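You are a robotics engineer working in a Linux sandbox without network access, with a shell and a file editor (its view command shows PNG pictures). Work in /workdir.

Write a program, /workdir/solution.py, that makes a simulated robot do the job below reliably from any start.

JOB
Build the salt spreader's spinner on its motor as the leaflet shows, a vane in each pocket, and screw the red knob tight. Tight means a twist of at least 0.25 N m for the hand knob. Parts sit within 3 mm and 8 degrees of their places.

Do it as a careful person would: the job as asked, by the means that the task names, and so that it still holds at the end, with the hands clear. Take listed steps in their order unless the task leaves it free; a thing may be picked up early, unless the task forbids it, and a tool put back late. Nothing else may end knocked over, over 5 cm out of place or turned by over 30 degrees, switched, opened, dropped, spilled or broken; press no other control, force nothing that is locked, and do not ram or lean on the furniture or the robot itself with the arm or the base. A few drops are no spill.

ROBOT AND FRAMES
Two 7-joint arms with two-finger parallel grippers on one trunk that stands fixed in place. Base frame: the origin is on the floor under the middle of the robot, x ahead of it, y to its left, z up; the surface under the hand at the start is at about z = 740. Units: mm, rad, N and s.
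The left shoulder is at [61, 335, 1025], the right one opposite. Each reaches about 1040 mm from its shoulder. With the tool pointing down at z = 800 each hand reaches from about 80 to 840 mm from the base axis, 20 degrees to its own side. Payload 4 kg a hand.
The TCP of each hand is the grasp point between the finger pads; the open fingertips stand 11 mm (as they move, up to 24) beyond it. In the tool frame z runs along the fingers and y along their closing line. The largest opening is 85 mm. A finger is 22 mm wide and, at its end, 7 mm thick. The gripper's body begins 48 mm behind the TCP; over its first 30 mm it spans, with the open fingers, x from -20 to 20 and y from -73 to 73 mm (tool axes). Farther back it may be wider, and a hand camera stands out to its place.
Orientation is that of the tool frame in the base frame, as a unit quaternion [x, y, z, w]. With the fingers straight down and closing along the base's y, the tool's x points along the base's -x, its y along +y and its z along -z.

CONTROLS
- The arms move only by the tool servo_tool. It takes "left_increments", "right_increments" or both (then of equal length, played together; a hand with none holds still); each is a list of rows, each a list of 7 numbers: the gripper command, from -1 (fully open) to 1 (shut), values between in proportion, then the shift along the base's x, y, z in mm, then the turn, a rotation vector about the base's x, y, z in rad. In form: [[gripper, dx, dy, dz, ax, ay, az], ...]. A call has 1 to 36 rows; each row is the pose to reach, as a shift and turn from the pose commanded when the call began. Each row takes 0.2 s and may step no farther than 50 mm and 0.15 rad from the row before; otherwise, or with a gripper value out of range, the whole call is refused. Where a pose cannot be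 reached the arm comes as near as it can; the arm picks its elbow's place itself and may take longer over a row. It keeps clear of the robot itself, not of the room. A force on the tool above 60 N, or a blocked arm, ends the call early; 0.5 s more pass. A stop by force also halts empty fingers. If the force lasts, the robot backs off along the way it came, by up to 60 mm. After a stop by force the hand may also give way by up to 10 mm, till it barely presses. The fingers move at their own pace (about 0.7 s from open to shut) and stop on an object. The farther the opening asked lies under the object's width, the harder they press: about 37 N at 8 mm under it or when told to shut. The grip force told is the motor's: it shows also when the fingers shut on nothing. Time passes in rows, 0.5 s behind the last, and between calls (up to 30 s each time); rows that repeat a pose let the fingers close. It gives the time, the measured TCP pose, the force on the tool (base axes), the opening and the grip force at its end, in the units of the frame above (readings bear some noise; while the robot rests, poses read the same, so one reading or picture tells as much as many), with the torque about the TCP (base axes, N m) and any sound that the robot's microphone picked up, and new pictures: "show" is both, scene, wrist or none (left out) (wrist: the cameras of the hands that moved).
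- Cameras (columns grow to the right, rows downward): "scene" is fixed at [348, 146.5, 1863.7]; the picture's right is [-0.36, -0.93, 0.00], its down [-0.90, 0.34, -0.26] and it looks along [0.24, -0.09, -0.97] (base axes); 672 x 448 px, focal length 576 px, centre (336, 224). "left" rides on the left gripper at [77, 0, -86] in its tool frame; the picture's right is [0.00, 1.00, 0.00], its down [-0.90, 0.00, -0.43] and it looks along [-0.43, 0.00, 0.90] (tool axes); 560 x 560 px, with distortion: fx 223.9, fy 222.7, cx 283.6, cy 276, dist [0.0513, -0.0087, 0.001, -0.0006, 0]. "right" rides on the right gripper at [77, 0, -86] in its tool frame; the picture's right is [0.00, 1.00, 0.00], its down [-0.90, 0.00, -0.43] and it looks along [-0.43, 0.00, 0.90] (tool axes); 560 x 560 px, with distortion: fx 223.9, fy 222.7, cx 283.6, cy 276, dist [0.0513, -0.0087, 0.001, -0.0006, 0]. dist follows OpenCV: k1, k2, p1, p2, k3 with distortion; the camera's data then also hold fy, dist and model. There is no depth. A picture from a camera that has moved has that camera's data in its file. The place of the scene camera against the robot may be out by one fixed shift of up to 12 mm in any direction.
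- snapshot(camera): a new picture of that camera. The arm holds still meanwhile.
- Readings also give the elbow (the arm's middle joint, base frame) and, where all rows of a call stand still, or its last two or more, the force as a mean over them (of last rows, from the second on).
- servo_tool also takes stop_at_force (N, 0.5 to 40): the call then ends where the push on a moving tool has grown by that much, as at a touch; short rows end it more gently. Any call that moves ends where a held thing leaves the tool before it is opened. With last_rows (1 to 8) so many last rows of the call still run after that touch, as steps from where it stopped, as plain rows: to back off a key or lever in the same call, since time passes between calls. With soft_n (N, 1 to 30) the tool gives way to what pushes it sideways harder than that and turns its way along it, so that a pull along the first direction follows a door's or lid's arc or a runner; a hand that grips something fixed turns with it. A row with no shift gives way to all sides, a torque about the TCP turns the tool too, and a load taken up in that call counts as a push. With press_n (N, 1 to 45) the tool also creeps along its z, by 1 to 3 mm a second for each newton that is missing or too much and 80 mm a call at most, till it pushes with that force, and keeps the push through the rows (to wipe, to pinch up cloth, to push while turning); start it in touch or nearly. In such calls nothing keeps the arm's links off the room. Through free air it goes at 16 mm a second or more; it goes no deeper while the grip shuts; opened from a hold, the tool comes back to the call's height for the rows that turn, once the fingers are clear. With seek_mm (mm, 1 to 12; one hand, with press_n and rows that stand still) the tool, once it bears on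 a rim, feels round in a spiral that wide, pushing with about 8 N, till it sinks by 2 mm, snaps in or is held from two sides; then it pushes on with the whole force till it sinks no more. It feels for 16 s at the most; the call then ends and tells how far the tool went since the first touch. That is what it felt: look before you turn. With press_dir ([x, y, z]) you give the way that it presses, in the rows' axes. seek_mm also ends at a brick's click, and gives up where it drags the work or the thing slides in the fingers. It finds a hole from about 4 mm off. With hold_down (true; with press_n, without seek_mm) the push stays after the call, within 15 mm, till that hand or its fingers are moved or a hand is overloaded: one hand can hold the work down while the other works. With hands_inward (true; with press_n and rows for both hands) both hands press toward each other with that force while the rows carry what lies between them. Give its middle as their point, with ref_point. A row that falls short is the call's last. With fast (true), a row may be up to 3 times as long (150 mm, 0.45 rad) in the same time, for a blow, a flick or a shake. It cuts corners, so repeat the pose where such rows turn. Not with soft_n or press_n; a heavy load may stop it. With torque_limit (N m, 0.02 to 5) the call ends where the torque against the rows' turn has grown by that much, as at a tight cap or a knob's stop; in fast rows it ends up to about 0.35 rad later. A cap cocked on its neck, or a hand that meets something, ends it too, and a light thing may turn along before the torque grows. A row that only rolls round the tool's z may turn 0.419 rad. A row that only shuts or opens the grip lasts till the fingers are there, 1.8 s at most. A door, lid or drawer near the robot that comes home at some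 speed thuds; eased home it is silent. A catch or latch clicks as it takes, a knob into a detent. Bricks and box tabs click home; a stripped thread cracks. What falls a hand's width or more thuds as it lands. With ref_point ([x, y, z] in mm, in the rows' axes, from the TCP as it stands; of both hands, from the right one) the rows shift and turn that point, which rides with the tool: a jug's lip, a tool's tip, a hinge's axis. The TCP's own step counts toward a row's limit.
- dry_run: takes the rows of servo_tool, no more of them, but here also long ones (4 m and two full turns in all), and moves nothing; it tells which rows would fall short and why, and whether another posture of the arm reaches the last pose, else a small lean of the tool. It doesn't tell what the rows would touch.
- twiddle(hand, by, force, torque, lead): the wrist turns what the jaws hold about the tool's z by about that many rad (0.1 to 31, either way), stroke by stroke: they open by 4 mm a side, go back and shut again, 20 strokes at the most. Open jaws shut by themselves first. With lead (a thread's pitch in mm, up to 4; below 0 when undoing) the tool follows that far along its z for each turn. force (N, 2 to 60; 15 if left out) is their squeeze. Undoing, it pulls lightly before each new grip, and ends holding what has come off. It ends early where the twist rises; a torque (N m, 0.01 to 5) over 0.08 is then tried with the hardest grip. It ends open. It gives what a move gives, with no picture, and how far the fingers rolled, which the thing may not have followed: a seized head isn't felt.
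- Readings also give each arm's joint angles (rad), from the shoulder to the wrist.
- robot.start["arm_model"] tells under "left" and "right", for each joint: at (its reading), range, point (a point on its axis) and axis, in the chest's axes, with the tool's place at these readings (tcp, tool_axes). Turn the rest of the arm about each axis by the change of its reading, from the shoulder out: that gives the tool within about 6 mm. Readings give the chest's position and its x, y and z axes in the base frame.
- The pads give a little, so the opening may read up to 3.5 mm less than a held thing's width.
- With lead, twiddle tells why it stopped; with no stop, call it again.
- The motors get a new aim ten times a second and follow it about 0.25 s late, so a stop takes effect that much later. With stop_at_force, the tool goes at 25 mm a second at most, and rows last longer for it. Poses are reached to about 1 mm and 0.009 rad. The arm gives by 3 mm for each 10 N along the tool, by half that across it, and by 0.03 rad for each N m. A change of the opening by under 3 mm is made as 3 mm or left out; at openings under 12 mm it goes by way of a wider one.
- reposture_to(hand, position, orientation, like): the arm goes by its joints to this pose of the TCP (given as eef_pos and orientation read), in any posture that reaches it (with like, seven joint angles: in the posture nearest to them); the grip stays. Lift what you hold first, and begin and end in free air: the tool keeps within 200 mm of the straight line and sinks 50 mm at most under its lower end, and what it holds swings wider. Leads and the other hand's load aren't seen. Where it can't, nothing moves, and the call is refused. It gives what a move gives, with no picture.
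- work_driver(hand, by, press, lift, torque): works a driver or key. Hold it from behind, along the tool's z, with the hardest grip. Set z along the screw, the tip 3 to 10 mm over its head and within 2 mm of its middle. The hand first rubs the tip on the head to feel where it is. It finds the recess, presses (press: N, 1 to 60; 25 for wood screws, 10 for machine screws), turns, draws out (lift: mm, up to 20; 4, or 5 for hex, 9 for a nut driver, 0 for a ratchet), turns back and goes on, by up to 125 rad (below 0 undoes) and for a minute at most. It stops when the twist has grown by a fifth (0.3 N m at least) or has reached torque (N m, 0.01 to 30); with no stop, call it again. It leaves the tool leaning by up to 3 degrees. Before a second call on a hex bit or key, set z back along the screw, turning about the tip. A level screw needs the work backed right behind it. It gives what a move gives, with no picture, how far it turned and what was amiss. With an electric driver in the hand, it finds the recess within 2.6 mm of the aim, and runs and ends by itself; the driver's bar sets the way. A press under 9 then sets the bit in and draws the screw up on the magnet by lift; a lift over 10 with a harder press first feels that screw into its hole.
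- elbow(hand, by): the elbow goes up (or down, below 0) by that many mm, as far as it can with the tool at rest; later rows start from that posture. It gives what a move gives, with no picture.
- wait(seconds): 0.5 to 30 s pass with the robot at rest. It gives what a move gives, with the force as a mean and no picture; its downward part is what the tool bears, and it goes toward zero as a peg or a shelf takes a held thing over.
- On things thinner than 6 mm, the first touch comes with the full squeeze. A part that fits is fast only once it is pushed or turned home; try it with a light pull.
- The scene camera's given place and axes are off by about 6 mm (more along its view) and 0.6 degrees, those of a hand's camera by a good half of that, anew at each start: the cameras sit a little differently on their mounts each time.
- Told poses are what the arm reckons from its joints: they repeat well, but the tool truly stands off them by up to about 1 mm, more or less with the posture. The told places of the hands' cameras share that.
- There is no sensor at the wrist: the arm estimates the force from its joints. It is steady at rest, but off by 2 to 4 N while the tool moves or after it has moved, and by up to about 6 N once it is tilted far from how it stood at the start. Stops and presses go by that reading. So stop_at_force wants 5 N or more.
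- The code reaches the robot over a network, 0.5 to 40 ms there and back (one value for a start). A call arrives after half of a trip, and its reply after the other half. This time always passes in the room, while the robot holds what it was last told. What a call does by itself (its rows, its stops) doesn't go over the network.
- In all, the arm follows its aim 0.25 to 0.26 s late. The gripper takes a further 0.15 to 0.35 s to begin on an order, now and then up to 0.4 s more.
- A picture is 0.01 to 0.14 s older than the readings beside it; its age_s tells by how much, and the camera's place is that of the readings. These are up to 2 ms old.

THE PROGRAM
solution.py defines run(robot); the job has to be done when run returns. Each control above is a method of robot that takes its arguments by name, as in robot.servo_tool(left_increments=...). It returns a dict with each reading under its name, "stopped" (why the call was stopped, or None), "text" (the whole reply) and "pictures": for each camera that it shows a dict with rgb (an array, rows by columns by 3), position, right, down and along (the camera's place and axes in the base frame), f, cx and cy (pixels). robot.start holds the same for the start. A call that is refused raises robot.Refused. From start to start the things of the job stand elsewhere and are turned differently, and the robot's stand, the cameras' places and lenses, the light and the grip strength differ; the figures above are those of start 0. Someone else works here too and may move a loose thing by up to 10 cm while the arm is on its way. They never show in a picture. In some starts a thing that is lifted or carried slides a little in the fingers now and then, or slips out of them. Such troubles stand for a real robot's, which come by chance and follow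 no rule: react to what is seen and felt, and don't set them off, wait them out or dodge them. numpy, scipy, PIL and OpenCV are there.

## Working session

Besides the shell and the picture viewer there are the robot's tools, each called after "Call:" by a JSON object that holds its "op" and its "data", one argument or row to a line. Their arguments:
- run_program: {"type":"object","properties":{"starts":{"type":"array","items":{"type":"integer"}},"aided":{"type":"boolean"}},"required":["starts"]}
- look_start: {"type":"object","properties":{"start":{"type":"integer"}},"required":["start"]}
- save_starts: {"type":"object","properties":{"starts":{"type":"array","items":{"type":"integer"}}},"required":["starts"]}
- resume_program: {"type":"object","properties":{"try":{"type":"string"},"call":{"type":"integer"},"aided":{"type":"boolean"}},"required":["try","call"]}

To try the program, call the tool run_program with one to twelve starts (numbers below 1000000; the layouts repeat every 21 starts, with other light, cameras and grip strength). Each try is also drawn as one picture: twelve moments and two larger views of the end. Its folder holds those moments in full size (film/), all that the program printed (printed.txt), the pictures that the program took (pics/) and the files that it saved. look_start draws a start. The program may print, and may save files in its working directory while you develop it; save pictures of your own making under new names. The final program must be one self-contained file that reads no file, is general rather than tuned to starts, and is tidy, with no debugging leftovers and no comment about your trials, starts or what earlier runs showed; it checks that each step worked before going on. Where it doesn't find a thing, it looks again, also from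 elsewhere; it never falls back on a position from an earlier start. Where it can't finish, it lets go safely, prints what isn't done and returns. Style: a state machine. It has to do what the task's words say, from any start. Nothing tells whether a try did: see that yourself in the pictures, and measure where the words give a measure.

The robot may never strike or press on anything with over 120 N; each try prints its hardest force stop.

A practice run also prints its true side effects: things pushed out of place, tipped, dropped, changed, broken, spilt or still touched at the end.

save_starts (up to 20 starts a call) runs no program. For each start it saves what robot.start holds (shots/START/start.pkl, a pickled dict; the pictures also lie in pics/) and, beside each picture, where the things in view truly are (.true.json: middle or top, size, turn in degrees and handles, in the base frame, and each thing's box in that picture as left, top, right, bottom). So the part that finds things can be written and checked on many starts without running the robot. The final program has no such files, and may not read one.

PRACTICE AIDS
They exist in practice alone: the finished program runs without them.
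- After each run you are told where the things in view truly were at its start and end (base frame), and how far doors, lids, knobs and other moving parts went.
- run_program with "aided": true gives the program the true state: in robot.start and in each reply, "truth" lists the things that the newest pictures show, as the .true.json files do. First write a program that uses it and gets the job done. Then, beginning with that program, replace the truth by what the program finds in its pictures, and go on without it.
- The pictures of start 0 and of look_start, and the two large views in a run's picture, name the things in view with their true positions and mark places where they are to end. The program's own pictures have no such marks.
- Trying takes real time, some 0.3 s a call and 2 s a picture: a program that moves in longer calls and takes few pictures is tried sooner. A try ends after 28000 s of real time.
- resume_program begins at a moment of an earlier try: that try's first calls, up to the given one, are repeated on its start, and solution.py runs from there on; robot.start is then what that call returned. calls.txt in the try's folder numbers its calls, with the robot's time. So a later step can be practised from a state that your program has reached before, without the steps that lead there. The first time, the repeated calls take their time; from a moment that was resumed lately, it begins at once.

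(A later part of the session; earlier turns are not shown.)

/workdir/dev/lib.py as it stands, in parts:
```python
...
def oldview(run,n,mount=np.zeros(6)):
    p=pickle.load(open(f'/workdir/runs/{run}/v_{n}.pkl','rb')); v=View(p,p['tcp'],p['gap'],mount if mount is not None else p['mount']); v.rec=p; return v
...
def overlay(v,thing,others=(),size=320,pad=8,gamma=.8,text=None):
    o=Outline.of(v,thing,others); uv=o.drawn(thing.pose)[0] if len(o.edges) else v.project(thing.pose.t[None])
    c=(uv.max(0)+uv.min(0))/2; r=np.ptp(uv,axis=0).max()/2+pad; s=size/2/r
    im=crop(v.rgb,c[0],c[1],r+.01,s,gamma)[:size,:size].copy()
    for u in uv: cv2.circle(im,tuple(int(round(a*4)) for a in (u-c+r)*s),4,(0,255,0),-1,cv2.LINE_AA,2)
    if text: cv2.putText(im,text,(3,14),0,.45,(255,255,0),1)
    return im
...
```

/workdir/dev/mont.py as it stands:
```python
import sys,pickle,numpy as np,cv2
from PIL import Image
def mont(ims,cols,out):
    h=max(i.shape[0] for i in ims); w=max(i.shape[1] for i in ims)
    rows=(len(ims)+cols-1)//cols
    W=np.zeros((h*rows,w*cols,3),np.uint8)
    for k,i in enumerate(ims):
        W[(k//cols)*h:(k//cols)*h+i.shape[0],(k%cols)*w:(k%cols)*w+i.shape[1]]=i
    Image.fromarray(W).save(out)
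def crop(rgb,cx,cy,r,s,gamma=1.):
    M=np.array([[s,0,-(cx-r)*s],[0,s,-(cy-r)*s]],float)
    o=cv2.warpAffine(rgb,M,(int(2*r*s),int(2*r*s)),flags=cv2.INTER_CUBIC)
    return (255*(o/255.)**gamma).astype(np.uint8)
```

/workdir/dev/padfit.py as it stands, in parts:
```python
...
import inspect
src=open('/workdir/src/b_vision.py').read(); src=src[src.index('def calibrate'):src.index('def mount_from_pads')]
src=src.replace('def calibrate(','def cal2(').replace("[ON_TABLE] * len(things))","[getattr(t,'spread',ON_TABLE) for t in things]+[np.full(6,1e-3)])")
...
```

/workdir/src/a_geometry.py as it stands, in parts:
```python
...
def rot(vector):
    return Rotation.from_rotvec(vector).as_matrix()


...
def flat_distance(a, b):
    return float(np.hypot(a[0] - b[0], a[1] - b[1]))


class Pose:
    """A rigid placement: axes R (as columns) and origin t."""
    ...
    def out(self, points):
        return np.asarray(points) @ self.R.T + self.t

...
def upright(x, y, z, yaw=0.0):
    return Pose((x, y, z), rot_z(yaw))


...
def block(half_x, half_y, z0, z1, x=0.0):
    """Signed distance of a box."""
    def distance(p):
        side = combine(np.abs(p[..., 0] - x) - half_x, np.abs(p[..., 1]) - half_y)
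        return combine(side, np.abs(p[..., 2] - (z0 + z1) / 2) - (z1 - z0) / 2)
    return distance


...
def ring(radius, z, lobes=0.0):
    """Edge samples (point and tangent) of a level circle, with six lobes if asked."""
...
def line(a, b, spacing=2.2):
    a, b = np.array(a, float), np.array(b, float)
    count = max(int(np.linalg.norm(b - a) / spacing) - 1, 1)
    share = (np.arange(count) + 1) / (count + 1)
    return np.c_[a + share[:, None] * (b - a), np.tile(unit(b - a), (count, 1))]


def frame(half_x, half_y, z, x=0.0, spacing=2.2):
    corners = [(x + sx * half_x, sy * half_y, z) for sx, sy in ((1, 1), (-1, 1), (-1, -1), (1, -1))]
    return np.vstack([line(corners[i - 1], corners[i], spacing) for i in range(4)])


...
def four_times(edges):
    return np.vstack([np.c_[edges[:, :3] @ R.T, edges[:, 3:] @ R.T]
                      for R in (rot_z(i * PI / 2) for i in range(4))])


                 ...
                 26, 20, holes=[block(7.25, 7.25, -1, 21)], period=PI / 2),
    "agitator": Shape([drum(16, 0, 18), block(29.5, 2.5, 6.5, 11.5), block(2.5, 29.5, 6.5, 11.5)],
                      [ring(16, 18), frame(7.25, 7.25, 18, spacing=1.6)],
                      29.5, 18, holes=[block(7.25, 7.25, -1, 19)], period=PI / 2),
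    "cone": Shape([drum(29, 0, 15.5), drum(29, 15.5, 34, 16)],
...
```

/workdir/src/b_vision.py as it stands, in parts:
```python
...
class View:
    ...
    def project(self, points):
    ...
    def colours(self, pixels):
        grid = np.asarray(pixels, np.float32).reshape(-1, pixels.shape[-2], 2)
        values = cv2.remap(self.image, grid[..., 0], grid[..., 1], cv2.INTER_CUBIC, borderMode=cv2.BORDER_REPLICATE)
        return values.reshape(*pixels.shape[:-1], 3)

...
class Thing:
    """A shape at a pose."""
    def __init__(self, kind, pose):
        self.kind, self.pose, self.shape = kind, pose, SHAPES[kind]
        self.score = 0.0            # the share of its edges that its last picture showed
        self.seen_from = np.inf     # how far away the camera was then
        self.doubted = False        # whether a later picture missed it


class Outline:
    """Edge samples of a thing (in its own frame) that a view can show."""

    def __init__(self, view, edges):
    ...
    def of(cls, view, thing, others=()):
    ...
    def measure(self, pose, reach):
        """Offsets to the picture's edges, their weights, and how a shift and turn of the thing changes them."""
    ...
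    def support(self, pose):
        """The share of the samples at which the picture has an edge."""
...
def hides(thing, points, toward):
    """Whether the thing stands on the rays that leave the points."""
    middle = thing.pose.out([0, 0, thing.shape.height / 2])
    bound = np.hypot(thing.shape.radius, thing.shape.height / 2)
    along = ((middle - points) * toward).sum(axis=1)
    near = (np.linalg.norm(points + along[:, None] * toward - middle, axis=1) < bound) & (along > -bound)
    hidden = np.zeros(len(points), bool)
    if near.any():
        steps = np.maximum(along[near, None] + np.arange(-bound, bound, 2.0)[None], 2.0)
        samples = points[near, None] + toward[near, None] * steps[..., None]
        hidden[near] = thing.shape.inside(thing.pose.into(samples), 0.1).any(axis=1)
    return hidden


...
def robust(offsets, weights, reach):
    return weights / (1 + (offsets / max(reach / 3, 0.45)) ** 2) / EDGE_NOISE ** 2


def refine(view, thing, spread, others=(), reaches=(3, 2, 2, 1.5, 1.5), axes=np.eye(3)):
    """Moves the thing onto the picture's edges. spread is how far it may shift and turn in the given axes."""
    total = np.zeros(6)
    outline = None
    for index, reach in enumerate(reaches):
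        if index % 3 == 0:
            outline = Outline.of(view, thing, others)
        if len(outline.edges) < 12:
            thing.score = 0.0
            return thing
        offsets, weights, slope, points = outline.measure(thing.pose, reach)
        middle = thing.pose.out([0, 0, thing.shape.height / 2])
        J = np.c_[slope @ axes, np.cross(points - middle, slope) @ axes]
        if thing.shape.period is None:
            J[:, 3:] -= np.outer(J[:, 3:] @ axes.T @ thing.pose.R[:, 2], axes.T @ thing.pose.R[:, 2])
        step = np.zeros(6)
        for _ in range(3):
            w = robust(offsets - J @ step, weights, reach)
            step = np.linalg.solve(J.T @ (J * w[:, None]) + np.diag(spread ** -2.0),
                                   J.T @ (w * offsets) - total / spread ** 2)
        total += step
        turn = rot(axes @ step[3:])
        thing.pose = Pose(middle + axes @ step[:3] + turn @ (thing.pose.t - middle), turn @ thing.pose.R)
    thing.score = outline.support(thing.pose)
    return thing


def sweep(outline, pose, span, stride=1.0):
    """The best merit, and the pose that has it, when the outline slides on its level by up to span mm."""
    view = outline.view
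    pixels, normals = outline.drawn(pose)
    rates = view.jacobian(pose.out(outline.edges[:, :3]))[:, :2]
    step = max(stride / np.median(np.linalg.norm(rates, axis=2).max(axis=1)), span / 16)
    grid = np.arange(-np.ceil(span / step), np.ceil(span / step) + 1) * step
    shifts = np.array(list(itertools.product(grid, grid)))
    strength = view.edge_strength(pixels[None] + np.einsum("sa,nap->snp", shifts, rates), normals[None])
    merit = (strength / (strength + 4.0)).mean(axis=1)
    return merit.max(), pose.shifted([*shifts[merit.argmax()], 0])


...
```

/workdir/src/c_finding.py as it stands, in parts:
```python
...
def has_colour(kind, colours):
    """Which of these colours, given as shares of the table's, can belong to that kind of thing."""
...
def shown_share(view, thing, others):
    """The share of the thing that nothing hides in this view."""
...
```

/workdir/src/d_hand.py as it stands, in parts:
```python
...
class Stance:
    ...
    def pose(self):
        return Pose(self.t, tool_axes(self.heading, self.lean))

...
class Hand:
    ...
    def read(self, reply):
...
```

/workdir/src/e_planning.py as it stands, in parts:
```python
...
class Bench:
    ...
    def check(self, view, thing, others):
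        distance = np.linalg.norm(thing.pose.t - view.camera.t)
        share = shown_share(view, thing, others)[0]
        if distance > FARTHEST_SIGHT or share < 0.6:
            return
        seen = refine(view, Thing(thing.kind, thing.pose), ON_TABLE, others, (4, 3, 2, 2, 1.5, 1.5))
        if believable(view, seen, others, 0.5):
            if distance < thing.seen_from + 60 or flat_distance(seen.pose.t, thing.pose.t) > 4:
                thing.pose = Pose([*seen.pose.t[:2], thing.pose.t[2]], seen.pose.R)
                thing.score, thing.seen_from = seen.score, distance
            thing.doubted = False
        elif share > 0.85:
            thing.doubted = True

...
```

```bash
cd /workdir/dev; cat > t13.py <<'EOF'
from lib import *
ims=[]
for run,n in (('009_start0','033'),('009_start0','034'),('009_start0','035'),('009_start0','024'),('009_start2','032'),('009_start1','013')):
    v=oldview(run,n,None); p=v.rec
    T=[Thing(k,Pose(t,R)) for k,t,R,d in p['things']]
    part=Thing(p['part'][0],Pose(*p['part'][1:]))
    if p['held']: part.pose=v.tool@Pose(*p['held'][1:])
    if n in('033','034'): part.pose=upright(722,-110,740,np.radians(28))
    T=[t for t in T if flat_distance(t.pose.t,part.pose.t)>12 or t.kind!=part.kind]
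    s=refine(v,Thing(part.kind,part.pose),np.array([1,1,1,.003,.003,.02]),T)
    sh,pts=shown_share(v,s,T)
    print(run,n,s.score,sh,has_colour(s.kind,v.colours(v.project(pts))/v.white).mean(),v.white)
    ims.append(overlay(v,part,T,size=420,pad=20,text=n))
cv2.imwrite('/tmp/a.png',np.vstack([np.hstack(ims[:3]),np.hstack(ims[3:])])[...,::-1])
EOF
python t13.py
```

```text
009_start0 033 0.9904761904761905 1.0 1.0 [116.86 130.78 137.22]
009_start0 034 0.941747572815534 1.0 1.0 [118.2  131.84 138.35]
009_start0 035 0.6666666666666666 0.92 1.0 [125.33 140.32 148.14]
009_start0 024 0.5625 0.972972972972973 1.0 [133.09 148.98 157.28]
009_start2 032 0.9915966386554622 0.578125 1.0 [151.84 154.51 154.71]
009_start1 013 0.7530864197530864 0.9868421052631579 1.0 [165.59 169.65 168.77]
```

View /tmp/a.png

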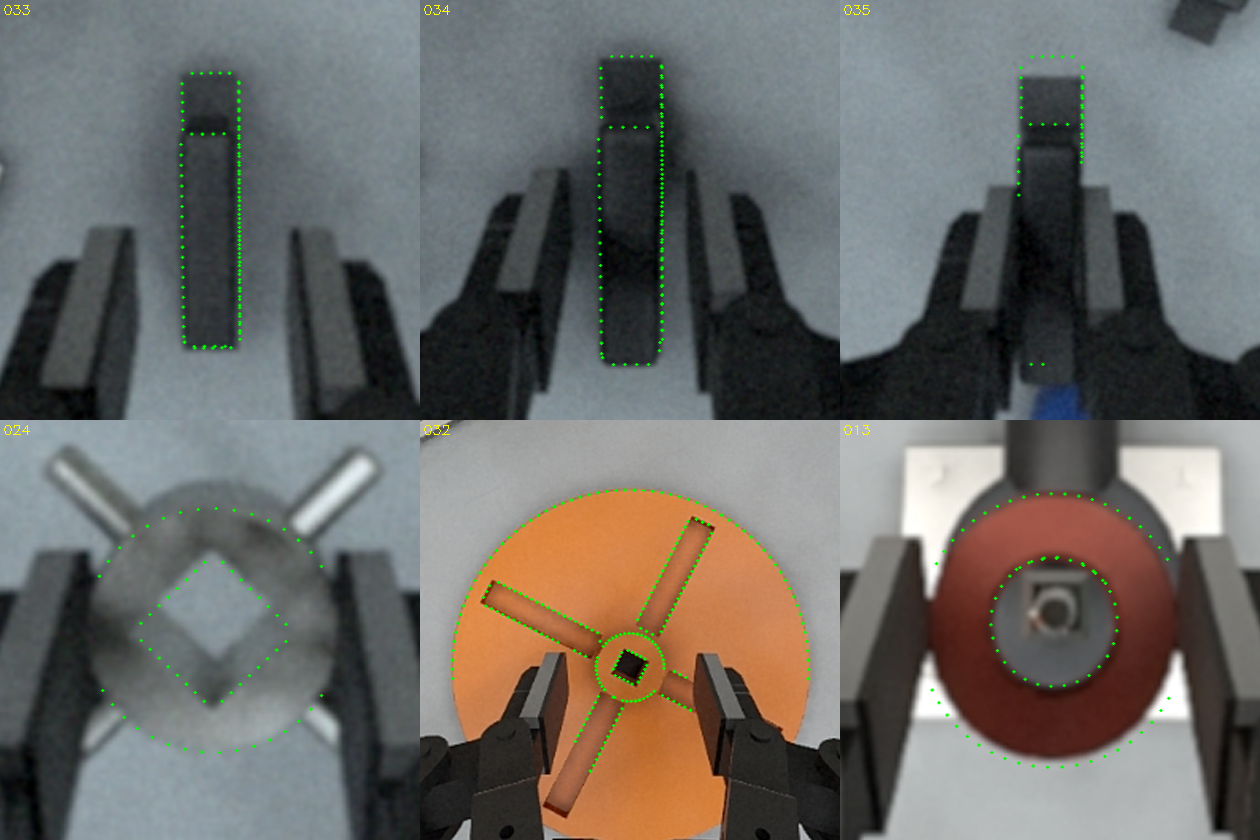

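```bash
cd /workdir; python - <<'EOF'
p='src/a_geometry.py'; s=open(p).read()
s=s.replace('''                      [ring(16, 18), frame(7.25, 7.25, 18, spacing=1.6)],
''','''                      [ring(16, 18), frame(7.25, 7.25, 18, spacing=1.6), ring(16, 0), frame(7.25, 7.25, 0, spacing=1.6),
                       *(four_times(line((16, y, 9), (29.5, y, 9))) for y in (-2.5, 2.5))],
''')
s=s.replace("block(29.5, 2.5, 6.5, 11.5), block(2.5, 29.5, 6.5, 11.5)]","block(29.5, 2.0, 7, 11), block(2.0, 29.5, 7, 11)]")
open(p,'w').write(s)

p='src/b_vision.py'; s=open(p).read()
a=s.index('def refine'); b=s.index('def sweep')
s=s[:a]+'''def refine(views, thing, spread, others=(), reaches=(3, 2, 2, 1.5, 1.5), axes=np.eye(3)):
    """Moves the thing onto the pictures' edges. spread is how far it may shift and turn in the given axes."""
    total = np.zeros(6)
    outlines = []
    for index, reach in enumerate(reaches):
        if index % 3 == 0:
            outlines = [Outline.of(view, thing, others) for view in views]
            outlines = [outline for outline in outlines if len(outline.edges) >= 12]
        if not outlines:
            thing.score = 0.0
            return thing
        measured = zip(*(outline.measure(thing.pose, reach) for outline in outlines))
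        offsets, weights, slope, points = map(np.concatenate, measured)
        middle = thing.middle
        J = np.c_[slope @ axes, np.cross(points - middle, slope) @ axes]
        if thing.shape.period is None:
            J[:, 3:] -= np.outer(J[:, 3:] @ axes.T @ thing.pose.R[:, 2], axes.T @ thing.pose.R[:, 2])
        step = np.zeros(6)
        for _ in range(3):
            w = robust(offsets - J @ step, weights, reach)
            step = np.linalg.solve(J.T @ (J * w[:, None]) + np.diag(spread ** -2.0),
                                   J.T @ (w * offsets) - total / spread ** 2)
        total += step
        turn = rot(axes @ step[3:])
        thing.pose = Pose(middle + axes @ step[:3] + turn @ (thing.pose.t - middle), turn @ thing.pose.R)
    thing.score = np.mean([outline.support(thing.pose) for outline in outlines])
    return thing


'''+s[b:]
s=s.replace('''        self.doubted = False        # whether a later picture missed it
''','''        self.doubted = False        # whether a later picture missed it

    @property
    def middle(self):
        return self.pose.out([0, 0, self.shape.height / 2])
''')
s=s.replace("    middle = thing.pose.out([0, 0, thing.shape.height / 2])\n    bound","    middle = thing.middle\n    bound")
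open(p,'w').write(s)
import re
for p in ('src/c_finding.py','src/e_planning.py','src/f_job.py'):
    s=open(p).read(); s=s.replace('refine(view,','refine([view],'); open(p,'w').write(s)
EOF
grep -n "refine(" dev/tfind.py; cat dev/tfind.py
```

```text
from lib import *
from collections import Counter
C=Counter(); TM=Counter()
def do(v,T,name,kinds=('motor','disc','hub','seal','knob','cone','washer','agitator','vane')):
    known=[]
    for k in kinds:
        t0=time.time(); F=find(v,k,known); TM[k]+=time.time()-t0
        for f in F:
            d=[(flat_distance(t.pose.t,f.pose.t),t) for t in T if t.kind==k]; d,t=min(d,key=lambda a:a[0])
            dy=np.degrees(wrap(f.pose.yaw-t.pose.yaw,t.shape.period)) if t.shape.period else 0
            if d>8 or abs(dy)>8: print(name,'WRONG',k,f.pose.t,round(d),round(dy),round(f.score,2)); C[k,'wrong']+=1
            else: C[k,'ok']+=1
        for t in T:
            if t.kind==k and not any(flat_distance(t.pose.t,f.pose.t)<8 for f in F):
                sh=shown_share(v,t,T)[0]
                if sh>.9: print(name,'missed',k,t.pose.t,'dist',round(np.linalg.norm(t.pose.t-v.camera.t))); C[k,'miss']+=1
        known+=F
    return
    t0=time.time(); L=find_leaflet(v); TM['leaf']+=time.time()-t0
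    print(name,'leaflet',None if L is None else (L.pose.t,round(np.degrees(L.pose.yaw),1),round(L.score,2)))
if __name__=='__main__':
  for n in range(1,7): do(oldview('006_start15',f'{n:03d}',np.r_[.5,3.06,-8.97,np.radians([.18,-.05,.06])]),truth(15),f'r6_{n}')
  for s in range(20):
    for h in('left','right'):
        v=startview(s,h); mount_from_pads(v); do(v,truth(s),f'{s}{h}')
  print(sorted(C.items())); print(TM)
```

```bash
cd /workdir; ls; ls src dev runs; wc -l src/*.py; cat mk.sh
```

```text
dev
mk.sh
pics
runs
shots
solution.py
src
start0
dev:
base.py
cam.py
fitdims.py
kin.py
lib.py
m1.py
m2.py
m3.py
meas.py
mont.py
padfit.py
rec.py
t1.py
t10.py
t11.py
t12.py
t13.py
t2.py
t3.py
t4.py
t5.py
t6.py
t7.py
t8.py
t9.py
tfind.py
tplan.py
x1.py

runs:
002_start20
003_start0
004_start15
005_start15
006_start15
007_start13
008_start13
009_start0
009_start1
009_start2

src:
a_geometry.py
b_vision.py
c_finding.py
d_hand.py
e_planning.py
f_job.py
  287 src/a_geometry.py
  310 src/b_vision.py
  141 src/c_finding.py
  146 src/d_hand.py
  245 src/e_planning.py
  391 src/f_job.py
 1520 total
#!/bin/bash
cd /workdir; if [ "$1" = final ]; then cat src/[a-y]_*.py > solution.py; else cat src/[a-y]_*.py dev/rec.py "$@" > solution.py; fi; python -c "import ast;ast.parse(open('/workdir/solution.py').read())"
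```

```bash
cd /workdir; cat src/a_geometry.py
```

```text
"""Builds the salt spreader's spinner on its motor and screws the hand knob tight.

Order of the leaflet: shaft seal, drive hub, disc, four vanes, clamp cone, agitator,
thrust washer, hand knob. Things are found by fitting their outlines to the hand cameras'
pictures. Units are mm, rad and N.
"""
import enum
import itertools

import cv2
import numpy as np
from scipy.spatial.transform import Rotation

PI = np.pi
UP = np.array([0.0, 0.0, 1.0])
TABLE_Z = 740.0


# ---------------------------------------------------------------- geometry

def rot(vector):
    return Rotation.from_rotvec(vector).as_matrix()


def rot_z(angle):
    return rot(UP * angle)


def rot_vector(matrix):
    return Rotation.from_matrix(matrix).as_rotvec()


def wrap(angle, period=2 * PI):
    return (angle + period / 2) % period - period / 2


def unit(v):
    return v / np.maximum(np.linalg.norm(v, axis=-1, keepdims=True), 1e-9)


def flat_distance(a, b):
    return float(np.hypot(a[0] - b[0], a[1] - b[1]))


class Pose:
    """A rigid placement: axes R (as columns) and origin t."""

    def __init__(self, t=(0, 0, 0), R=None):
        self.t = np.array(t, float)
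        self.R = np.eye(3) if R is None else np.array(R, float)

    def __matmul__(self, other):
        return Pose(self.t + self.R @ other.t, self.R @ other.R)

    def inverse(self):
        return Pose(-self.R.T @ self.t, self.R.T)

    def out(self, points):
        return np.asarray(points) @ self.R.T + self.t

    def into(self, points):
        return (np.asarray(points) - self.t) @ self.R

    def shifted(self, by):
        return Pose(self.t + by, self.R)

    @property
    def yaw(self):
        return float(np.arctan2(self.R[1, 0], self.R[0, 0]))

    @property
    def tilt(self):
        return float(np.arccos(np.clip(self.R[2, 2], -1, 1)))


def upright(x, y, z, yaw=0.0):
    return Pose((x, y, z), rot_z(yaw))


def tool_axes(heading, lean):
    """Fingers down, the camera's side toward heading, the fingers leaning that way by lean."""
    return rot_z(heading) @ rot([0, -lean, 0]) @ np.diag([1.0, -1.0, -1.0])


# ---------------------------------------------------------------- shapes

def drum(radius, z0, z1, top_radius=None):
    """Signed distance of an upright cylinder or truncated cone."""
    slope = 0.0 if top_radius is None else (top_radius - radius) / (z1 - z0)

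    def distance(p):
        side = (np.hypot(p[..., 0], p[..., 1]) - radius - slope * (p[..., 2] - z0)) / np.hypot(1, slope)
        return combine(side, np.abs(p[..., 2] - (z0 + z1) / 2) - (z1 - z0) / 2)
    return distance


def block(half_x, half_y, z0, z1, x=0.0):
    """Signed distance of a box."""
    def distance(p):
        side = combine(np.abs(p[..., 0] - x) - half_x, np.abs(p[..., 1]) - half_y)
        return combine(side, np.abs(p[..., 2] - (z0 + z1) / 2) - (z1 - z0) / 2)
    return distance


def combine(a, b):
    return np.minimum(np.maximum(a, b), 0) + np.hypot(np.maximum(a, 0), np.maximum(b, 0))


def ring(radius, z, lobes=0.0):
    """Edge samples (point and tangent) of a level circle, with six lobes if asked."""
    count = int(np.clip(2 * PI * radius / 2.2, 10, 120))
    angle = (np.arange(count) + 0.5) * 2 * PI / count

    def at(a):
        r = radius + lobes * np.cos(6 * a)
        return np.c_[r * np.cos(a), r * np.sin(a), np.full(count, z)]
    return np.c_[at(angle), unit(at(angle + 1e-3) - at(angle))]


def line(a, b, spacing=2.2):
    a, b = np.array(a, float), np.array(b, float)
    count = max(int(np.linalg.norm(b - a) / spacing) - 1, 1)
    share = (np.arange(count) + 1) / (count + 1)
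    return np.c_[a + share[:, None] * (b - a), np.tile(unit(b - a), (count, 1))]


def frame(half_x, half_y, z, x=0.0, spacing=2.2):
    corners = [(x + sx * half_x, sy * half_y, z) for sx, sy in ((1, 1), (-1, 1), (-1, -1), (1, -1))]
    return np.vstack([line(corners[i - 1], corners[i], spacing) for i in range(4)])


def posts(half_x, half_y, z0, z1, spacing=2.2):
    return np.vstack([line((sx * half_x, sy * half_y, z0), (sx * half_x, sy * half_y, z1), spacing)
                      for sx in (-1, 1) for sy in (-1, 1)])


def four_times(edges):
    return np.vstack([np.c_[edges[:, :3] @ R.T, edges[:, 3:] @ R.T]
                      for R in (rot_z(i * PI / 2) for i in range(4))])


class Shape:
    """A thing's solid form and the edges by which it is seen. Its origin is the middle of its foot."""

    def __init__(self, solids, edges, radius, height, holes=(), flanks=(), period=None):
        self.solids, self.holes, self.flanks = solids, holes, flanks
        self.edges = np.vstack(edges)
        self.radius, self.height = radius, height
        self.period = period        # the turn after which it looks the same; None if round
        across = np.linspace(-radius, radius, 19)
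        grid = np.array(list(itertools.product(across, across, np.linspace(0.15, 0.8, 3) * height)))
        self.core = grid[self.inside(grid, 1.0)]

    def distance(self, points):
        return np.min([solid(points) for solid in self.solids], axis=0)

    def inside(self, points, depth=0.15):
        within = self.distance(points) < -depth
        for hole in self.holes:
            within &= hole(points) > depth
        return within

    def hit(self, points, directions):
        """Whether rays that leave these points pass through the thing."""
        far = np.hypot(2 * self.radius, self.height)
        steps = 0.6 + far * np.linspace(0, 1, 36) ** 2
        return self.inside(points[:, None] + directions[:, None] * steps[None, :, None]).any(axis=1)

    def seen_from(self, eye):
        """The edge samples that show from there, and which of them lie on the outline."""
        edges = [self.edges]
        bearing = np.arctan2(eye[1], eye[0])
        for r0, z0, r1, z1 in self.flanks:
            share = (r0 + (r1 - r0) * (eye[2] - z0) / (z1 - z0)) / max(np.hypot(eye[0], eye[1]), 1e-6)
            if abs(share) < 1:
                for a in (bearing + np.arccos(share), bearing - np.arccos(share)):
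                    c, s = np.cos(a), np.sin(a)
                    edges.append(line((r0 * c, r0 * s, z0), (r1 * c, r1 * s, z1), 3.0))
        edges = np.vstack(edges)
        toward = unit(eye - edges[:, :3])
        shown = ~self.hit(edges[:, :3], toward)
        return edges[shown], ~self.hit(edges[shown, :3], -toward[shown])


def on_card(across, up):
    """A point of the leaflet's face, which leans back by 30 degrees."""
    return np.array([0.5 * up, across, 0.866 * up])


def card_stand(points):
    """Signed distance of the leaflet with the room behind it."""
    x, y, z = np.moveaxis(points, -1, 0)
    return combine(np.maximum.reduce([0.5 * z - 0.866 * x, x - 193, z - 265]), np.abs(y) - 210)


def card_edges():
    """The leaflet's border, the lines between its drawings and the round drawing of the spinner from above."""
    rules = [((-210, up), (210, up)) for up in (0, 96, 185)] + [((y, 0), (y, 200)) for y in (-210, 210)]
    rules += [((-51, 8), (-51, 96)), ((101, 8), (101, 185)), ((0, 96), (0, 185)), ((-101, 96), (-101, 185))]
    circle = [ROUND_DRAWING + 31 * on_card(np.cos(a), np.sin(a)) for a in np.linspace(0, 2 * PI, 41)]
    return [line(on_card(*a), on_card(*b), 9.0) for a, b in rules] + list(map(line, circle, circle[1:]))


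ROUND_DRAWING = on_card(-126.5, 43)
SHAFT_TOP, STUD_TOP = 143.0, 158.0
DISC_FACE, POCKET_DEPTH, POCKET_MIDDLE = 9.0, 6.0, 55.9

SHAPES = {
    "seal": Shape([drum(21, 0, 10)], [ring(21, 10), ring(21, 0), ring(10.7, 10), ring(10.7, 0)],
                  21, 10, holes=[drum(10.7, -1, 11)]),
    "washer": Shape([drum(17, 0, 8)], [ring(17, 8), ring(10.5, 8)], 17, 8, holes=[drum(10.5, -1, 9)]),
    "hub": Shape([drum(26, 0, 20)], [ring(26, 20), frame(7.25, 7.25, 20, spacing=1.6)],
                 26, 20, holes=[block(7.25, 7.25, -1, 21)], period=PI / 2),
    "agitator": Shape([drum(16, 0, 18), block(29.5, 2.0, 7, 11), block(2.0, 29.5, 7, 11)],
                      [ring(16, 18), frame(7.25, 7.25, 18, spacing=1.6), ring(16, 0), frame(7.25, 7.25, 0, spacing=1.6),
                       *(four_times(line((16, y, 9), (29.5, y, 9))) for y in (-2.5, 2.5))],
                      29.5, 18, holes=[block(7.25, 7.25, -1, 19)], period=PI / 2),
    "cone": Shape([drum(29, 0, 15.5), drum(29, 15.5, 34, 16)],
                  [ring(29, 0), ring(29, 15.5), ring(16, 34), ring(10.3, 34)],
                  29, 34, holes=[drum(10.3, -1, 35)], flanks=[(29, 0, 29, 15.5), (29, 15.5, 16, 34)]),
    "vane": Shape([block(34.5, 6.8, 0, 4), block(23.7, 5.7, 0, 28)],
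                  [frame(34.5, 6.8, 0), frame(34.5, 6.8, 4), frame(23.7, 5.7, 28), posts(23.7, 5.7, 4, 28)],
                  35, 28, period=PI),
    "knob": Shape([drum(14.4, 0, 19), drum(18.8, 18, 28), drum(18.8, 28, 31, 16.1)],
                  [ring(14.4, 0), ring(19.8, 18, 0.95), ring(19.8, 28, 0.95), ring(17.1, 31, 0.95)],
                  21, 31, flanks=[(14.4, 0, 14.4, 18)], period=PI / 3),
    "disc": Shape([drum(99.5, 0, DISC_FACE), drum(17.8, 0, 24)],
                  [ring(99.5, DISC_FACE), ring(99.5, 0), ring(17.8, 24), frame(7.35, 7.35, 24),
                   four_times(frame(35, 7.5, DISC_FACE, POCKET_MIDDLE, 3.5))],
                  99.5, 24, holes=[block(7.35, 7.35, -1, 25)], period=PI / 2),
    "motor": Shape([block(49.5, 59.6, 0, 4), drum(40.8, 0, 35.5), drum(40.8, 35.5, 42, 20), drum(20, 0, 45),
                    block(7, 7, 0, 138), drum(4, 0, STUD_TOP), block(45, 20, 6, 50, x=75)],
                   [frame(49.5, 59.6, 4, spacing=4), ring(40.8, 4), ring(40.8, 35.5),
                    posts(7, 7, 45, 137, 4), frame(7, 7, 138, spacing=1.6)],
                   120, STUD_TOP, flanks=[(40.8, 4, 40.8, 35.5)], period=2 * PI),
    "leaflet": Shape([card_stand], card_edges(), 285, 265, period=2 * PI),
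}


# ---------------------------------------------------------------- the hand's form

PAD_HALF, PAD_LENGTH, PAD_THICK = 11.0, 37.5, 7.0


def fingertip(gap):
    """How far the fingertips stand beyond the TCP; they swing on links as they close."""
    return 11.0 + 55.5 * (np.sqrt(1 - ((gap / 2 - 5.5) / 57) ** 2) - 0.76)


def pad_edges(gap):
    """The edges of both open finger pads as the hand's own camera sees them, in the tool frame."""
    tip, near, far = fingertip(gap) - 3.25, 10.0, -9.1
    edges = []
    for side in (-1, 1):
        inner, outer = side * (gap / 2 - 0.7), side * (gap / 2 + 7.5)
        edges += [line((near, inner + side, tip), (near, outer, tip), 1.0),
                  line((near, inner, tip), (far, inner, tip)),
                  line((far, inner, tip), (far, inner, tip - 30)),
                  line((near, outer, tip), (near, outer, tip - 33)),
                  line((near, inner + 1.5 * side, tip - 34.6), (near, outer, tip - 34.6), 1.4)]
    return np.vstack(edges)


def in_hand_body(points, gap, margin=0.0):
    """Whether points in the tool frame lie in the fingers, their links or the gripper's body."""
    x, y = np.abs(points[..., 0]) - margin, np.abs(points[..., 1]) - gap / 2
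    back = fingertip(gap) - points[..., 2] + margin
    pads = (x < PAD_HALF) & (y > -margin) & (y < PAD_THICK + margin) & (back > 0)
    stems = (x < 8) & (y > 0) & (y < 14 + margin) & (back > 5)
    links = (x < 20) & (back > 37) & (y > -margin - 0.8 * (back - 37) * gap / 85) & (y < 60)
    body = (x < 38) & (points[..., 2] < -78 + margin) | (x < 20) & (points[..., 2] < -48 + margin)
    return pads | stems | links | body & (y < 75)


def hand_balls(gap):
    """Balls (x, y, z, radius) in the tool frame that together cover the hand and the wrist."""
    tip, half = fingertip(gap), gap / 2
    finger = [(x, half + y, tip - back, 0) for x in (-11, -4, 4, 11) for y in (0, PAD_THICK) for back in (0, 7, 15, 24, 34)]
    finger += [(0, half + 7, tip - back, 7) for back in (14, 22, 30)]
    for x in (-11, 11):
        finger += [(x, half + y, tip - back, 8) for y, back in ((9, 44), (17, 47), (24, 52))]
        finger += [(x, half + 24 + share * (36 - half), tip - 52 - share * (tip + 28), 8) for share in (0.33, 0.67, 1)]
        finger += [(x, half + 7 + share * (6 - half), tip - 44 - share * (tip + 33), 8) for share in (0.33, 0.67)]
    body = [(0, y, -76, 20) for y in (-20, 0, 20)] + [(0, 0, z, 40) for z in (-110, -140)]
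    body += [(0, 0, z, 48) for z in (-180, -225, -270, -310)]
    cameras = [(82, y, -98, 19) for y in (-8, 8)] + [(55, 0, -118, 14)] + [(55, y, -165, 24) for y in (-28, 0, 28)]
    return np.array(finger + [(x, -y, z, r) for x, y, z, r in finger] + body + cameras, float)
```

```bash
cd /workdir; cat src/b_vision.py
```

```text
# ---------------------------------------------------------------- pictures

CAMERA = Pose((76.75, 0, -86.13), np.array([[0, 1, 0], [-0.9028, 0, -0.43], [-0.43, 0, 0.9028]]).T)


class View:
    """One picture of a hand's camera, with the tool's pose and the fingers' gap beside it."""

    def __init__(self, picture, tcp, gap, mount):
        self.rgb = picture["rgb"]
        self.image = cv2.GaussianBlur(self.rgb.astype(np.float32), (0, 0), 0.7)
        axes = np.array([picture["right"], picture["down"], picture["along"]]).T
        self.tool = Pose(tcp, Rotation.from_matrix(axes @ CAMERA.R.T).as_matrix())
        self.told = self.tool @ CAMERA
        self.focal = np.array([picture["f"], picture.get("fy", picture["f"])])
        self.centre = np.array([picture["cx"], picture["cy"]])
        self.lens = np.array(picture.get("dist", np.zeros(5)), float)
        self.gap = gap
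        self.camera = self.told
        self.set_mount(mount)
        self._tensor = None
        pixels = self.image[::4, ::4].reshape(-1, 3)
        plain = (pixels.max(axis=1) < 1.45 * pixels.min(axis=1)) & (pixels.min(axis=1) > 65)
        self.white = np.median(pixels[plain], axis=0) if plain.sum() > 100 else np.full(3, 150.0)

    def set_mount(self, mount):
        """Corrects the told camera by a shift and a turn in its own axes."""
        self.camera = self.told @ Pose(mount[:3], rot(mount[3:]))

    def project(self, points):
        q = self.camera.into(points)
        depth = np.maximum(q[..., 2], 1.0)
        x, y = np.clip(q[..., 0] / depth, -1.6, 1.6), np.clip(q[..., 1] / depth, -1.6, 1.6)
        k1, k2, p1, p2, k3 = self.lens
        r = x * x + y * y
        gain = 1 + r * (k1 + r * (k2 + r * k3))
        return self.centre + self.focal * np.stack([x * gain + 2 * p1 * x * y + p2 * (r + 2 * x * x),
                                                    y * gain + 2 * p2 * x * y + p1 * (r + 2 * y * y)], -1)

    def on_level(self, pixels, z):
        """Where the rays through these pixels come down to that height."""
        matrix = np.array([[self.focal[0], 0, self.centre[0]], [0, self.focal[1], self.centre[1]], [0, 0, 1]])
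        flat = cv2.undistortPoints(np.asarray(pixels, float).reshape(-1, 1, 2), matrix, self.lens)[:, 0]
        rays = np.c_[flat, np.ones(len(flat))] @ self.camera.R.T
        return self.camera.t + rays * ((z - self.camera.t[2]) / np.minimum(rays[:, 2], -1e-3))[:, None]

    def jacobian(self, points):
        """Pixels per mm of each point's shift, as (point, base axis, picture axis)."""
        here = self.project(points)
        return np.stack([self.project(points + 0.01 * axis) - here for axis in np.eye(3)], 1) / 0.01

    def colours(self, pixels):
        grid = np.asarray(pixels, np.float32).reshape(-1, pixels.shape[-2], 2)
        values = cv2.remap(self.image, grid[..., 0], grid[..., 1], cv2.INTER_CUBIC, borderMode=cv2.BORDER_REPLICATE)
        return values.reshape(*pixels.shape[:-1], 3)

    def framed(self, points, border=6):
        pixels = self.project(points)
        return ((pixels > border) & (pixels < np.array(self.rgb.shape[1::-1]) - border)).all(axis=-1)

    def behind_hand(self, points):
        share = np.linspace(0, 0.85, 70)[None, :, None]
        eye, ends = self.tool.into(self.camera.t), self.tool.into(points)
        ends = eye + unit(ends - eye) * np.minimum(np.linalg.norm(ends - eye, axis=1), 150)[:, None]
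        return in_hand_body(ends[:, None] * (1 - share) + eye * share, self.gap, 1.5).any(axis=1)

    def edge_strength(self, pixels, normals):
        """How much more the colour changes across than along the given edge directions."""
        if self._tensor is None:
            gx = cv2.Sobel(self.image, cv2.CV_32F, 1, 0) / 8
            gy = cv2.Sobel(self.image, cv2.CV_32F, 0, 1) / 8
            self._tensor = cv2.GaussianBlur(np.dstack([(gx * gx).sum(2), (gx * gy).sum(2), (gy * gy).sum(2)]),
                                            (0, 0), 0.6)
        grid = pixels.astype(np.float32).reshape(-1, pixels.shape[-2], 2)
        s = cv2.remap(self._tensor, grid[..., 0], grid[..., 1], cv2.INTER_LINEAR).reshape(*pixels.shape[:-1], 3)
        a, b = normals[..., 0], normals[..., 1]
        across = np.maximum(s[..., 0] * a * a + 2 * s[..., 1] * a * b + s[..., 2] * b * b, 0)
        along = np.maximum(s[..., 0] + s[..., 2] - across, 0)
        return np.maximum(np.sqrt(across) - 1.5 * np.sqrt(along), 0)

    def nearest_edges(self, pixels, normals, reach):
        """For each pixel, the offset along its normal to the likeliest edge, and that edge's contrast."""
        offsets = np.arange(-reach - 1, reach + 1.01, 0.25)
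        tangents = normals[:, ::-1] * [1, -1]
        across = pixels[:, None] + normals[:, None] * offsets[None, :, None]
        profile = np.mean([self.colours(across + k * tangents[:, None]) for k in (-1, 0, 1)], axis=0)
        slope = np.linalg.norm(profile[:, 4:] - profile[:, :-4], axis=2)
        offsets = offsets[3:-3]
        before, peak, after = slope[:, :-2], slope[:, 1:-1], slope[:, 2:]
        merit = np.where((peak >= after) & (peak > before), peak * np.exp(-0.85 * (offsets / reach) ** 2), 0)
        row, best = np.arange(len(pixels)), merit.argmax(axis=1)
        a, b, c = before[row, best], peak[row, best], after[row, best]
        found = merit[row, best] > 0
        fine = 0.125 * (a - c) / np.minimum(a - 2 * b + c, -1e-6)
        return np.where(found, offsets[best] + fine, reach), np.where(found, b, 0)


class Thing:
    """A shape at a pose."""

    def __init__(self, kind, pose):
        self.kind, self.pose, self.shape = kind, pose, SHAPES[kind]
        self.score = 0.0            # the share of its edges that its last picture showed
        self.seen_from = np.inf     # how far away the camera was then
        self.doubted = False        # whether a later picture missed it

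    @property
    def middle(self):
        return self.pose.out([0, 0, self.shape.height / 2])


class Outline:
    """Edge samples of a thing (in its own frame) that a view can show."""

    def __init__(self, view, edges):
        self.view, self.edges = view, edges

    @classmethod
    def of(cls, view, thing, others=()):
        edges, outer = thing.shape.seen_from(thing.pose.into(view.camera.t))
        points = thing.pose.out(edges[:, :3])
        keep = view.framed(points) & ~view.behind_hand(points)
        toward = unit(view.camera.t - points)
        for other in others:
            if other is not thing:
                keep &= ~hides(other, points, toward)
        # An inner edge that runs close beside another one can't be told from it.
        pixels, normals = cls(view, edges).drawn(thing.pose)
        apart = pixels[None] - pixels[:, None]
        across = np.abs(np.einsum("ijk,ik->ij", apart, normals))
        close = (np.linalg.norm(apart, axis=2) < 2.0 + 1.1 * view.focal[0] / np.linalg.norm(view.camera.t - thing.pose.t))
        beside = close & (across > 0.35) & (np.abs(normals @ normals.T) > 0.9)
        beside &= np.linalg.norm(edges[None, :, :3] - edges[:, None, :3], axis=2) > 2.6
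        keep &= outer | ~beside.any(axis=1)
        keep &= np.abs((toward * (edges[:, 3:] @ thing.pose.R.T)).sum(axis=1)) < 0.97
        return cls(view, edges[keep])

    def drawn(self, pose):
        points = pose.out(self.edges[:, :3])
        pixels = self.view.project(points)
        tangents = unit(self.view.project(points + 0.05 * self.edges[:, 3:] @ pose.R.T) - pixels)
        return pixels, tangents[:, ::-1] * [1, -1]

    def measure(self, pose, reach):
        """Offsets to the picture's edges, their weights, and how a shift and turn of the thing changes them."""
        pixels, normals = self.drawn(pose)
        points = pose.out(self.edges[:, :3])
        offsets, contrast = self.view.nearest_edges(pixels, normals, reach)
        weights = np.clip((contrast - 2.5) / 12, 0, 1)
        slope = np.einsum("ijk,ik->ij", self.view.jacobian(points), normals)
        return offsets, weights, slope, points

    def support(self, pose):
        """The share of the samples at which the picture has an edge."""
        if len(self.edges) < 8:
            return 0.0
        pixels, normals = self.drawn(pose)
        offsets, contrast = self.view.nearest_edges(pixels, normals, 2.0)
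        aligned = self.view.edge_strength(pixels + normals * offsets[:, None], normals) > 0.8
        return float(np.mean((np.abs(offsets) < 1.0) & (contrast > 3.0) & aligned))


def hides(thing, points, toward):
    """Whether the thing stands on the rays that leave the points."""
    middle = thing.middle
    bound = np.hypot(thing.shape.radius, thing.shape.height / 2)
    along = ((middle - points) * toward).sum(axis=1)
    near = (np.linalg.norm(points + along[:, None] * toward - middle, axis=1) < bound) & (along > -bound)
    hidden = np.zeros(len(points), bool)
    if near.any():
        steps = np.maximum(along[near, None] + np.arange(-bound, bound, 2.0)[None], 2.0)
        samples = points[near, None] + toward[near, None] * steps[..., None]
        hidden[near] = thing.shape.inside(thing.pose.into(samples), 0.1).any(axis=1)
    return hidden


EDGE_NOISE = 0.5        # pixels
ON_TABLE = np.array([30, 30, 1.0, 1e-4, 1e-4, 1.0])


def robust(offsets, weights, reach):
    return weights / (1 + (offsets / max(reach / 3, 0.45)) ** 2) / EDGE_NOISE ** 2


def refine(views, thing, spread, others=(), reaches=(3, 2, 2, 1.5, 1.5), axes=np.eye(3)):
    """Moves the thing onto the pictures' edges. spread is how far it may shift and turn in the given axes."""
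    total = np.zeros(6)
    outlines = []
    for index, reach in enumerate(reaches):
        if index % 3 == 0:
            outlines = [Outline.of(view, thing, others) for view in views]
            outlines = [outline for outline in outlines if len(outline.edges) >= 12]
        if not outlines:
            thing.score = 0.0
            return thing
        measured = zip(*(outline.measure(thing.pose, reach) for outline in outlines))
        offsets, weights, slope, points = map(np.concatenate, measured)
        middle = thing.middle
        J = np.c_[slope @ axes, np.cross(points - middle, slope) @ axes]
        if thing.shape.period is None:
            J[:, 3:] -= np.outer(J[:, 3:] @ axes.T @ thing.pose.R[:, 2], axes.T @ thing.pose.R[:, 2])
        step = np.zeros(6)
        for _ in range(3):
            w = robust(offsets - J @ step, weights, reach)
            step = np.linalg.solve(J.T @ (J * w[:, None]) + np.diag(spread ** -2.0),
                                   J.T @ (w * offsets) - total / spread ** 2)
        total += step
        turn = rot(axes @ step[3:])
        thing.pose = Pose(middle + axes @ step[:3] + turn @ (thing.pose.t - middle), turn @ thing.pose.R)
    thing.score = np.mean([outline.support(thing.pose) for outline in outlines])
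    return thing


def sweep(outline, pose, span, stride=1.0):
    """The best merit, and the pose that has it, when the outline slides on its level by up to span mm."""
    view = outline.view
    pixels, normals = outline.drawn(pose)
    rates = view.jacobian(pose.out(outline.edges[:, :3]))[:, :2]
    step = max(stride / np.median(np.linalg.norm(rates, axis=2).max(axis=1)), span / 16)
    grid = np.arange(-np.ceil(span / step), np.ceil(span / step) + 1) * step
    shifts = np.array(list(itertools.product(grid, grid)))
    strength = view.edge_strength(pixels[None] + np.einsum("sa,nap->snp", shifts, rates), normals[None])
    merit = (strength / (strength + 4.0)).mean(axis=1)
    return merit.max(), pose.shifted([*shifts[merit.argmax()], 0])


def place_roughly(view, thing, span, yaws=(0.0,), others=()):
    """Slides the thing by up to span mm, and turns it by one of the yaws, to where its edges fit best."""
    fits = [(0.0, thing.pose)]
    for yaw in yaws:
        trial = Thing(thing.kind, Pose(thing.pose.t, rot_z(yaw) @ thing.pose.R))
        outline = Outline.of(view, trial, others)
        if len(outline.edges) >= 12:
            fits.append(sweep(outline, trial.pose, span))
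    thing.pose = max(fits, key=lambda fit: fit[0])[1]
    return thing


MOUNT_SPREAD = np.array([4, 4, 7, 0.007, 0.007, 0.007])
ARM_SPREAD = np.array([0.35, 0.35, 0.35, 0.0008, 0.0008, 0.0008])


def calibrate(mount, views, sightings=(), reaches=(3, 2, 2, 1.5, 1.5)):
    """Fits the camera's mount to its own finger pads and to things seen from several sides.

    sightings are (view, thing) pairs; the things' poses are refined as well.
    """
    things = list({id(thing): thing for _, thing in sightings}.values())
    first_thing = 6 + 6 * len(views)
    spread = np.concatenate([MOUNT_SPREAD] + [ARM_SPREAD] * len(views) + [ON_TABLE] * len(things))
    x = np.concatenate([mount, np.zeros(len(spread) - 6)])
    starts = [thing.pose for thing in things]

    def posed(thing, view):
        i, j = things.index(thing), 6 + 6 * views.index(view)
        d = x[first_thing + 6 * i:][:6]
        pose = Pose(starts[i].t + d[:3], rot(d[3:]) @ starts[i].R)
        arm_error = rot(x[j + 3:j + 6])
        return pose, Pose(view.tool.t + x[j:j + 3] + arm_error @ (pose.t - view.tool.t), arm_error @ pose.R)

    for reach in reaches:
        rows, offsets, weights = [], [], []
        for view, thing in [(view, None) for view in views] + list(sightings):
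            view.set_mount(x[:6])
            if thing is None:
                pose, outline = view.tool, Outline(view, pad_edges(view.gap))
            else:
                thing.pose, pose = posed(thing, view)
                outline = Outline.of(view, thing, things)
            if len(outline.edges) < 12:
                continue
            offset, weight, slope, points = outline.measure(pose, reach)
            J = np.zeros((len(offset), len(x)))
            J[:, :3] = -slope @ view.told.R
            J[:, 3:6] = -np.cross(points - view.camera.t, slope) @ view.told.R
            if thing is None:
                weight = weight / len(views)
            else:
                i, j = first_thing + 6 * things.index(thing), 6 + 6 * views.index(view)
                J[:, j:j + 6] = np.c_[slope, np.cross(points - view.tool.t, slope)]
                J[:, i:i + 6] = np.c_[slope, np.cross(points - pose.t, slope)]
                weight = weight * min(1.0, 60 / len(offset))
            rows.append(J), offsets.append(offset), weights.append(weight)
        J, offsets, weights = np.vstack(rows), np.concatenate(offsets), np.concatenate(weights)
        step = np.zeros(len(x))
        for _ in range(3):
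            w = robust(offsets - J @ step, weights, reach)
            step = np.linalg.solve(J.T @ (J * w[:, None]) + np.diag(spread ** -2.0),
                                   J.T @ (w * offsets) - x / spread ** 2)
        x += step
    for view in views:
        view.set_mount(x[:6])
    for view, thing in sightings:
        thing.pose = posed(thing, view)[0]
    return x[:6]


def mount_from_pads(view):
    """A first estimate of the camera's mount, from where the finger pads show."""
    outline = Outline(view, pad_edges(view.gap))
    view.set_mount(np.zeros(6))
    pixels, normals = outline.drawn(view.tool)
    rates = np.einsum("nap,ab->nbp", view.jacobian(view.tool.out(outline.edges[:, :3])), -view.told.R)
    shifts = np.array(list(itertools.product(np.arange(-9, 9.1, 0.75), np.arange(-9, 9.1, 0.75),
                                             np.arange(-15, 15.1, 1.5))))
    strength = view.edge_strength(pixels[None] + np.einsum("sa,nap->snp", shifts, rates), normals[None])
    best = shifts[(strength / (strength + 10.0)).mean(axis=1).argmax()]
    return calibrate(np.r_[best, 0, 0, 0], [view])
```

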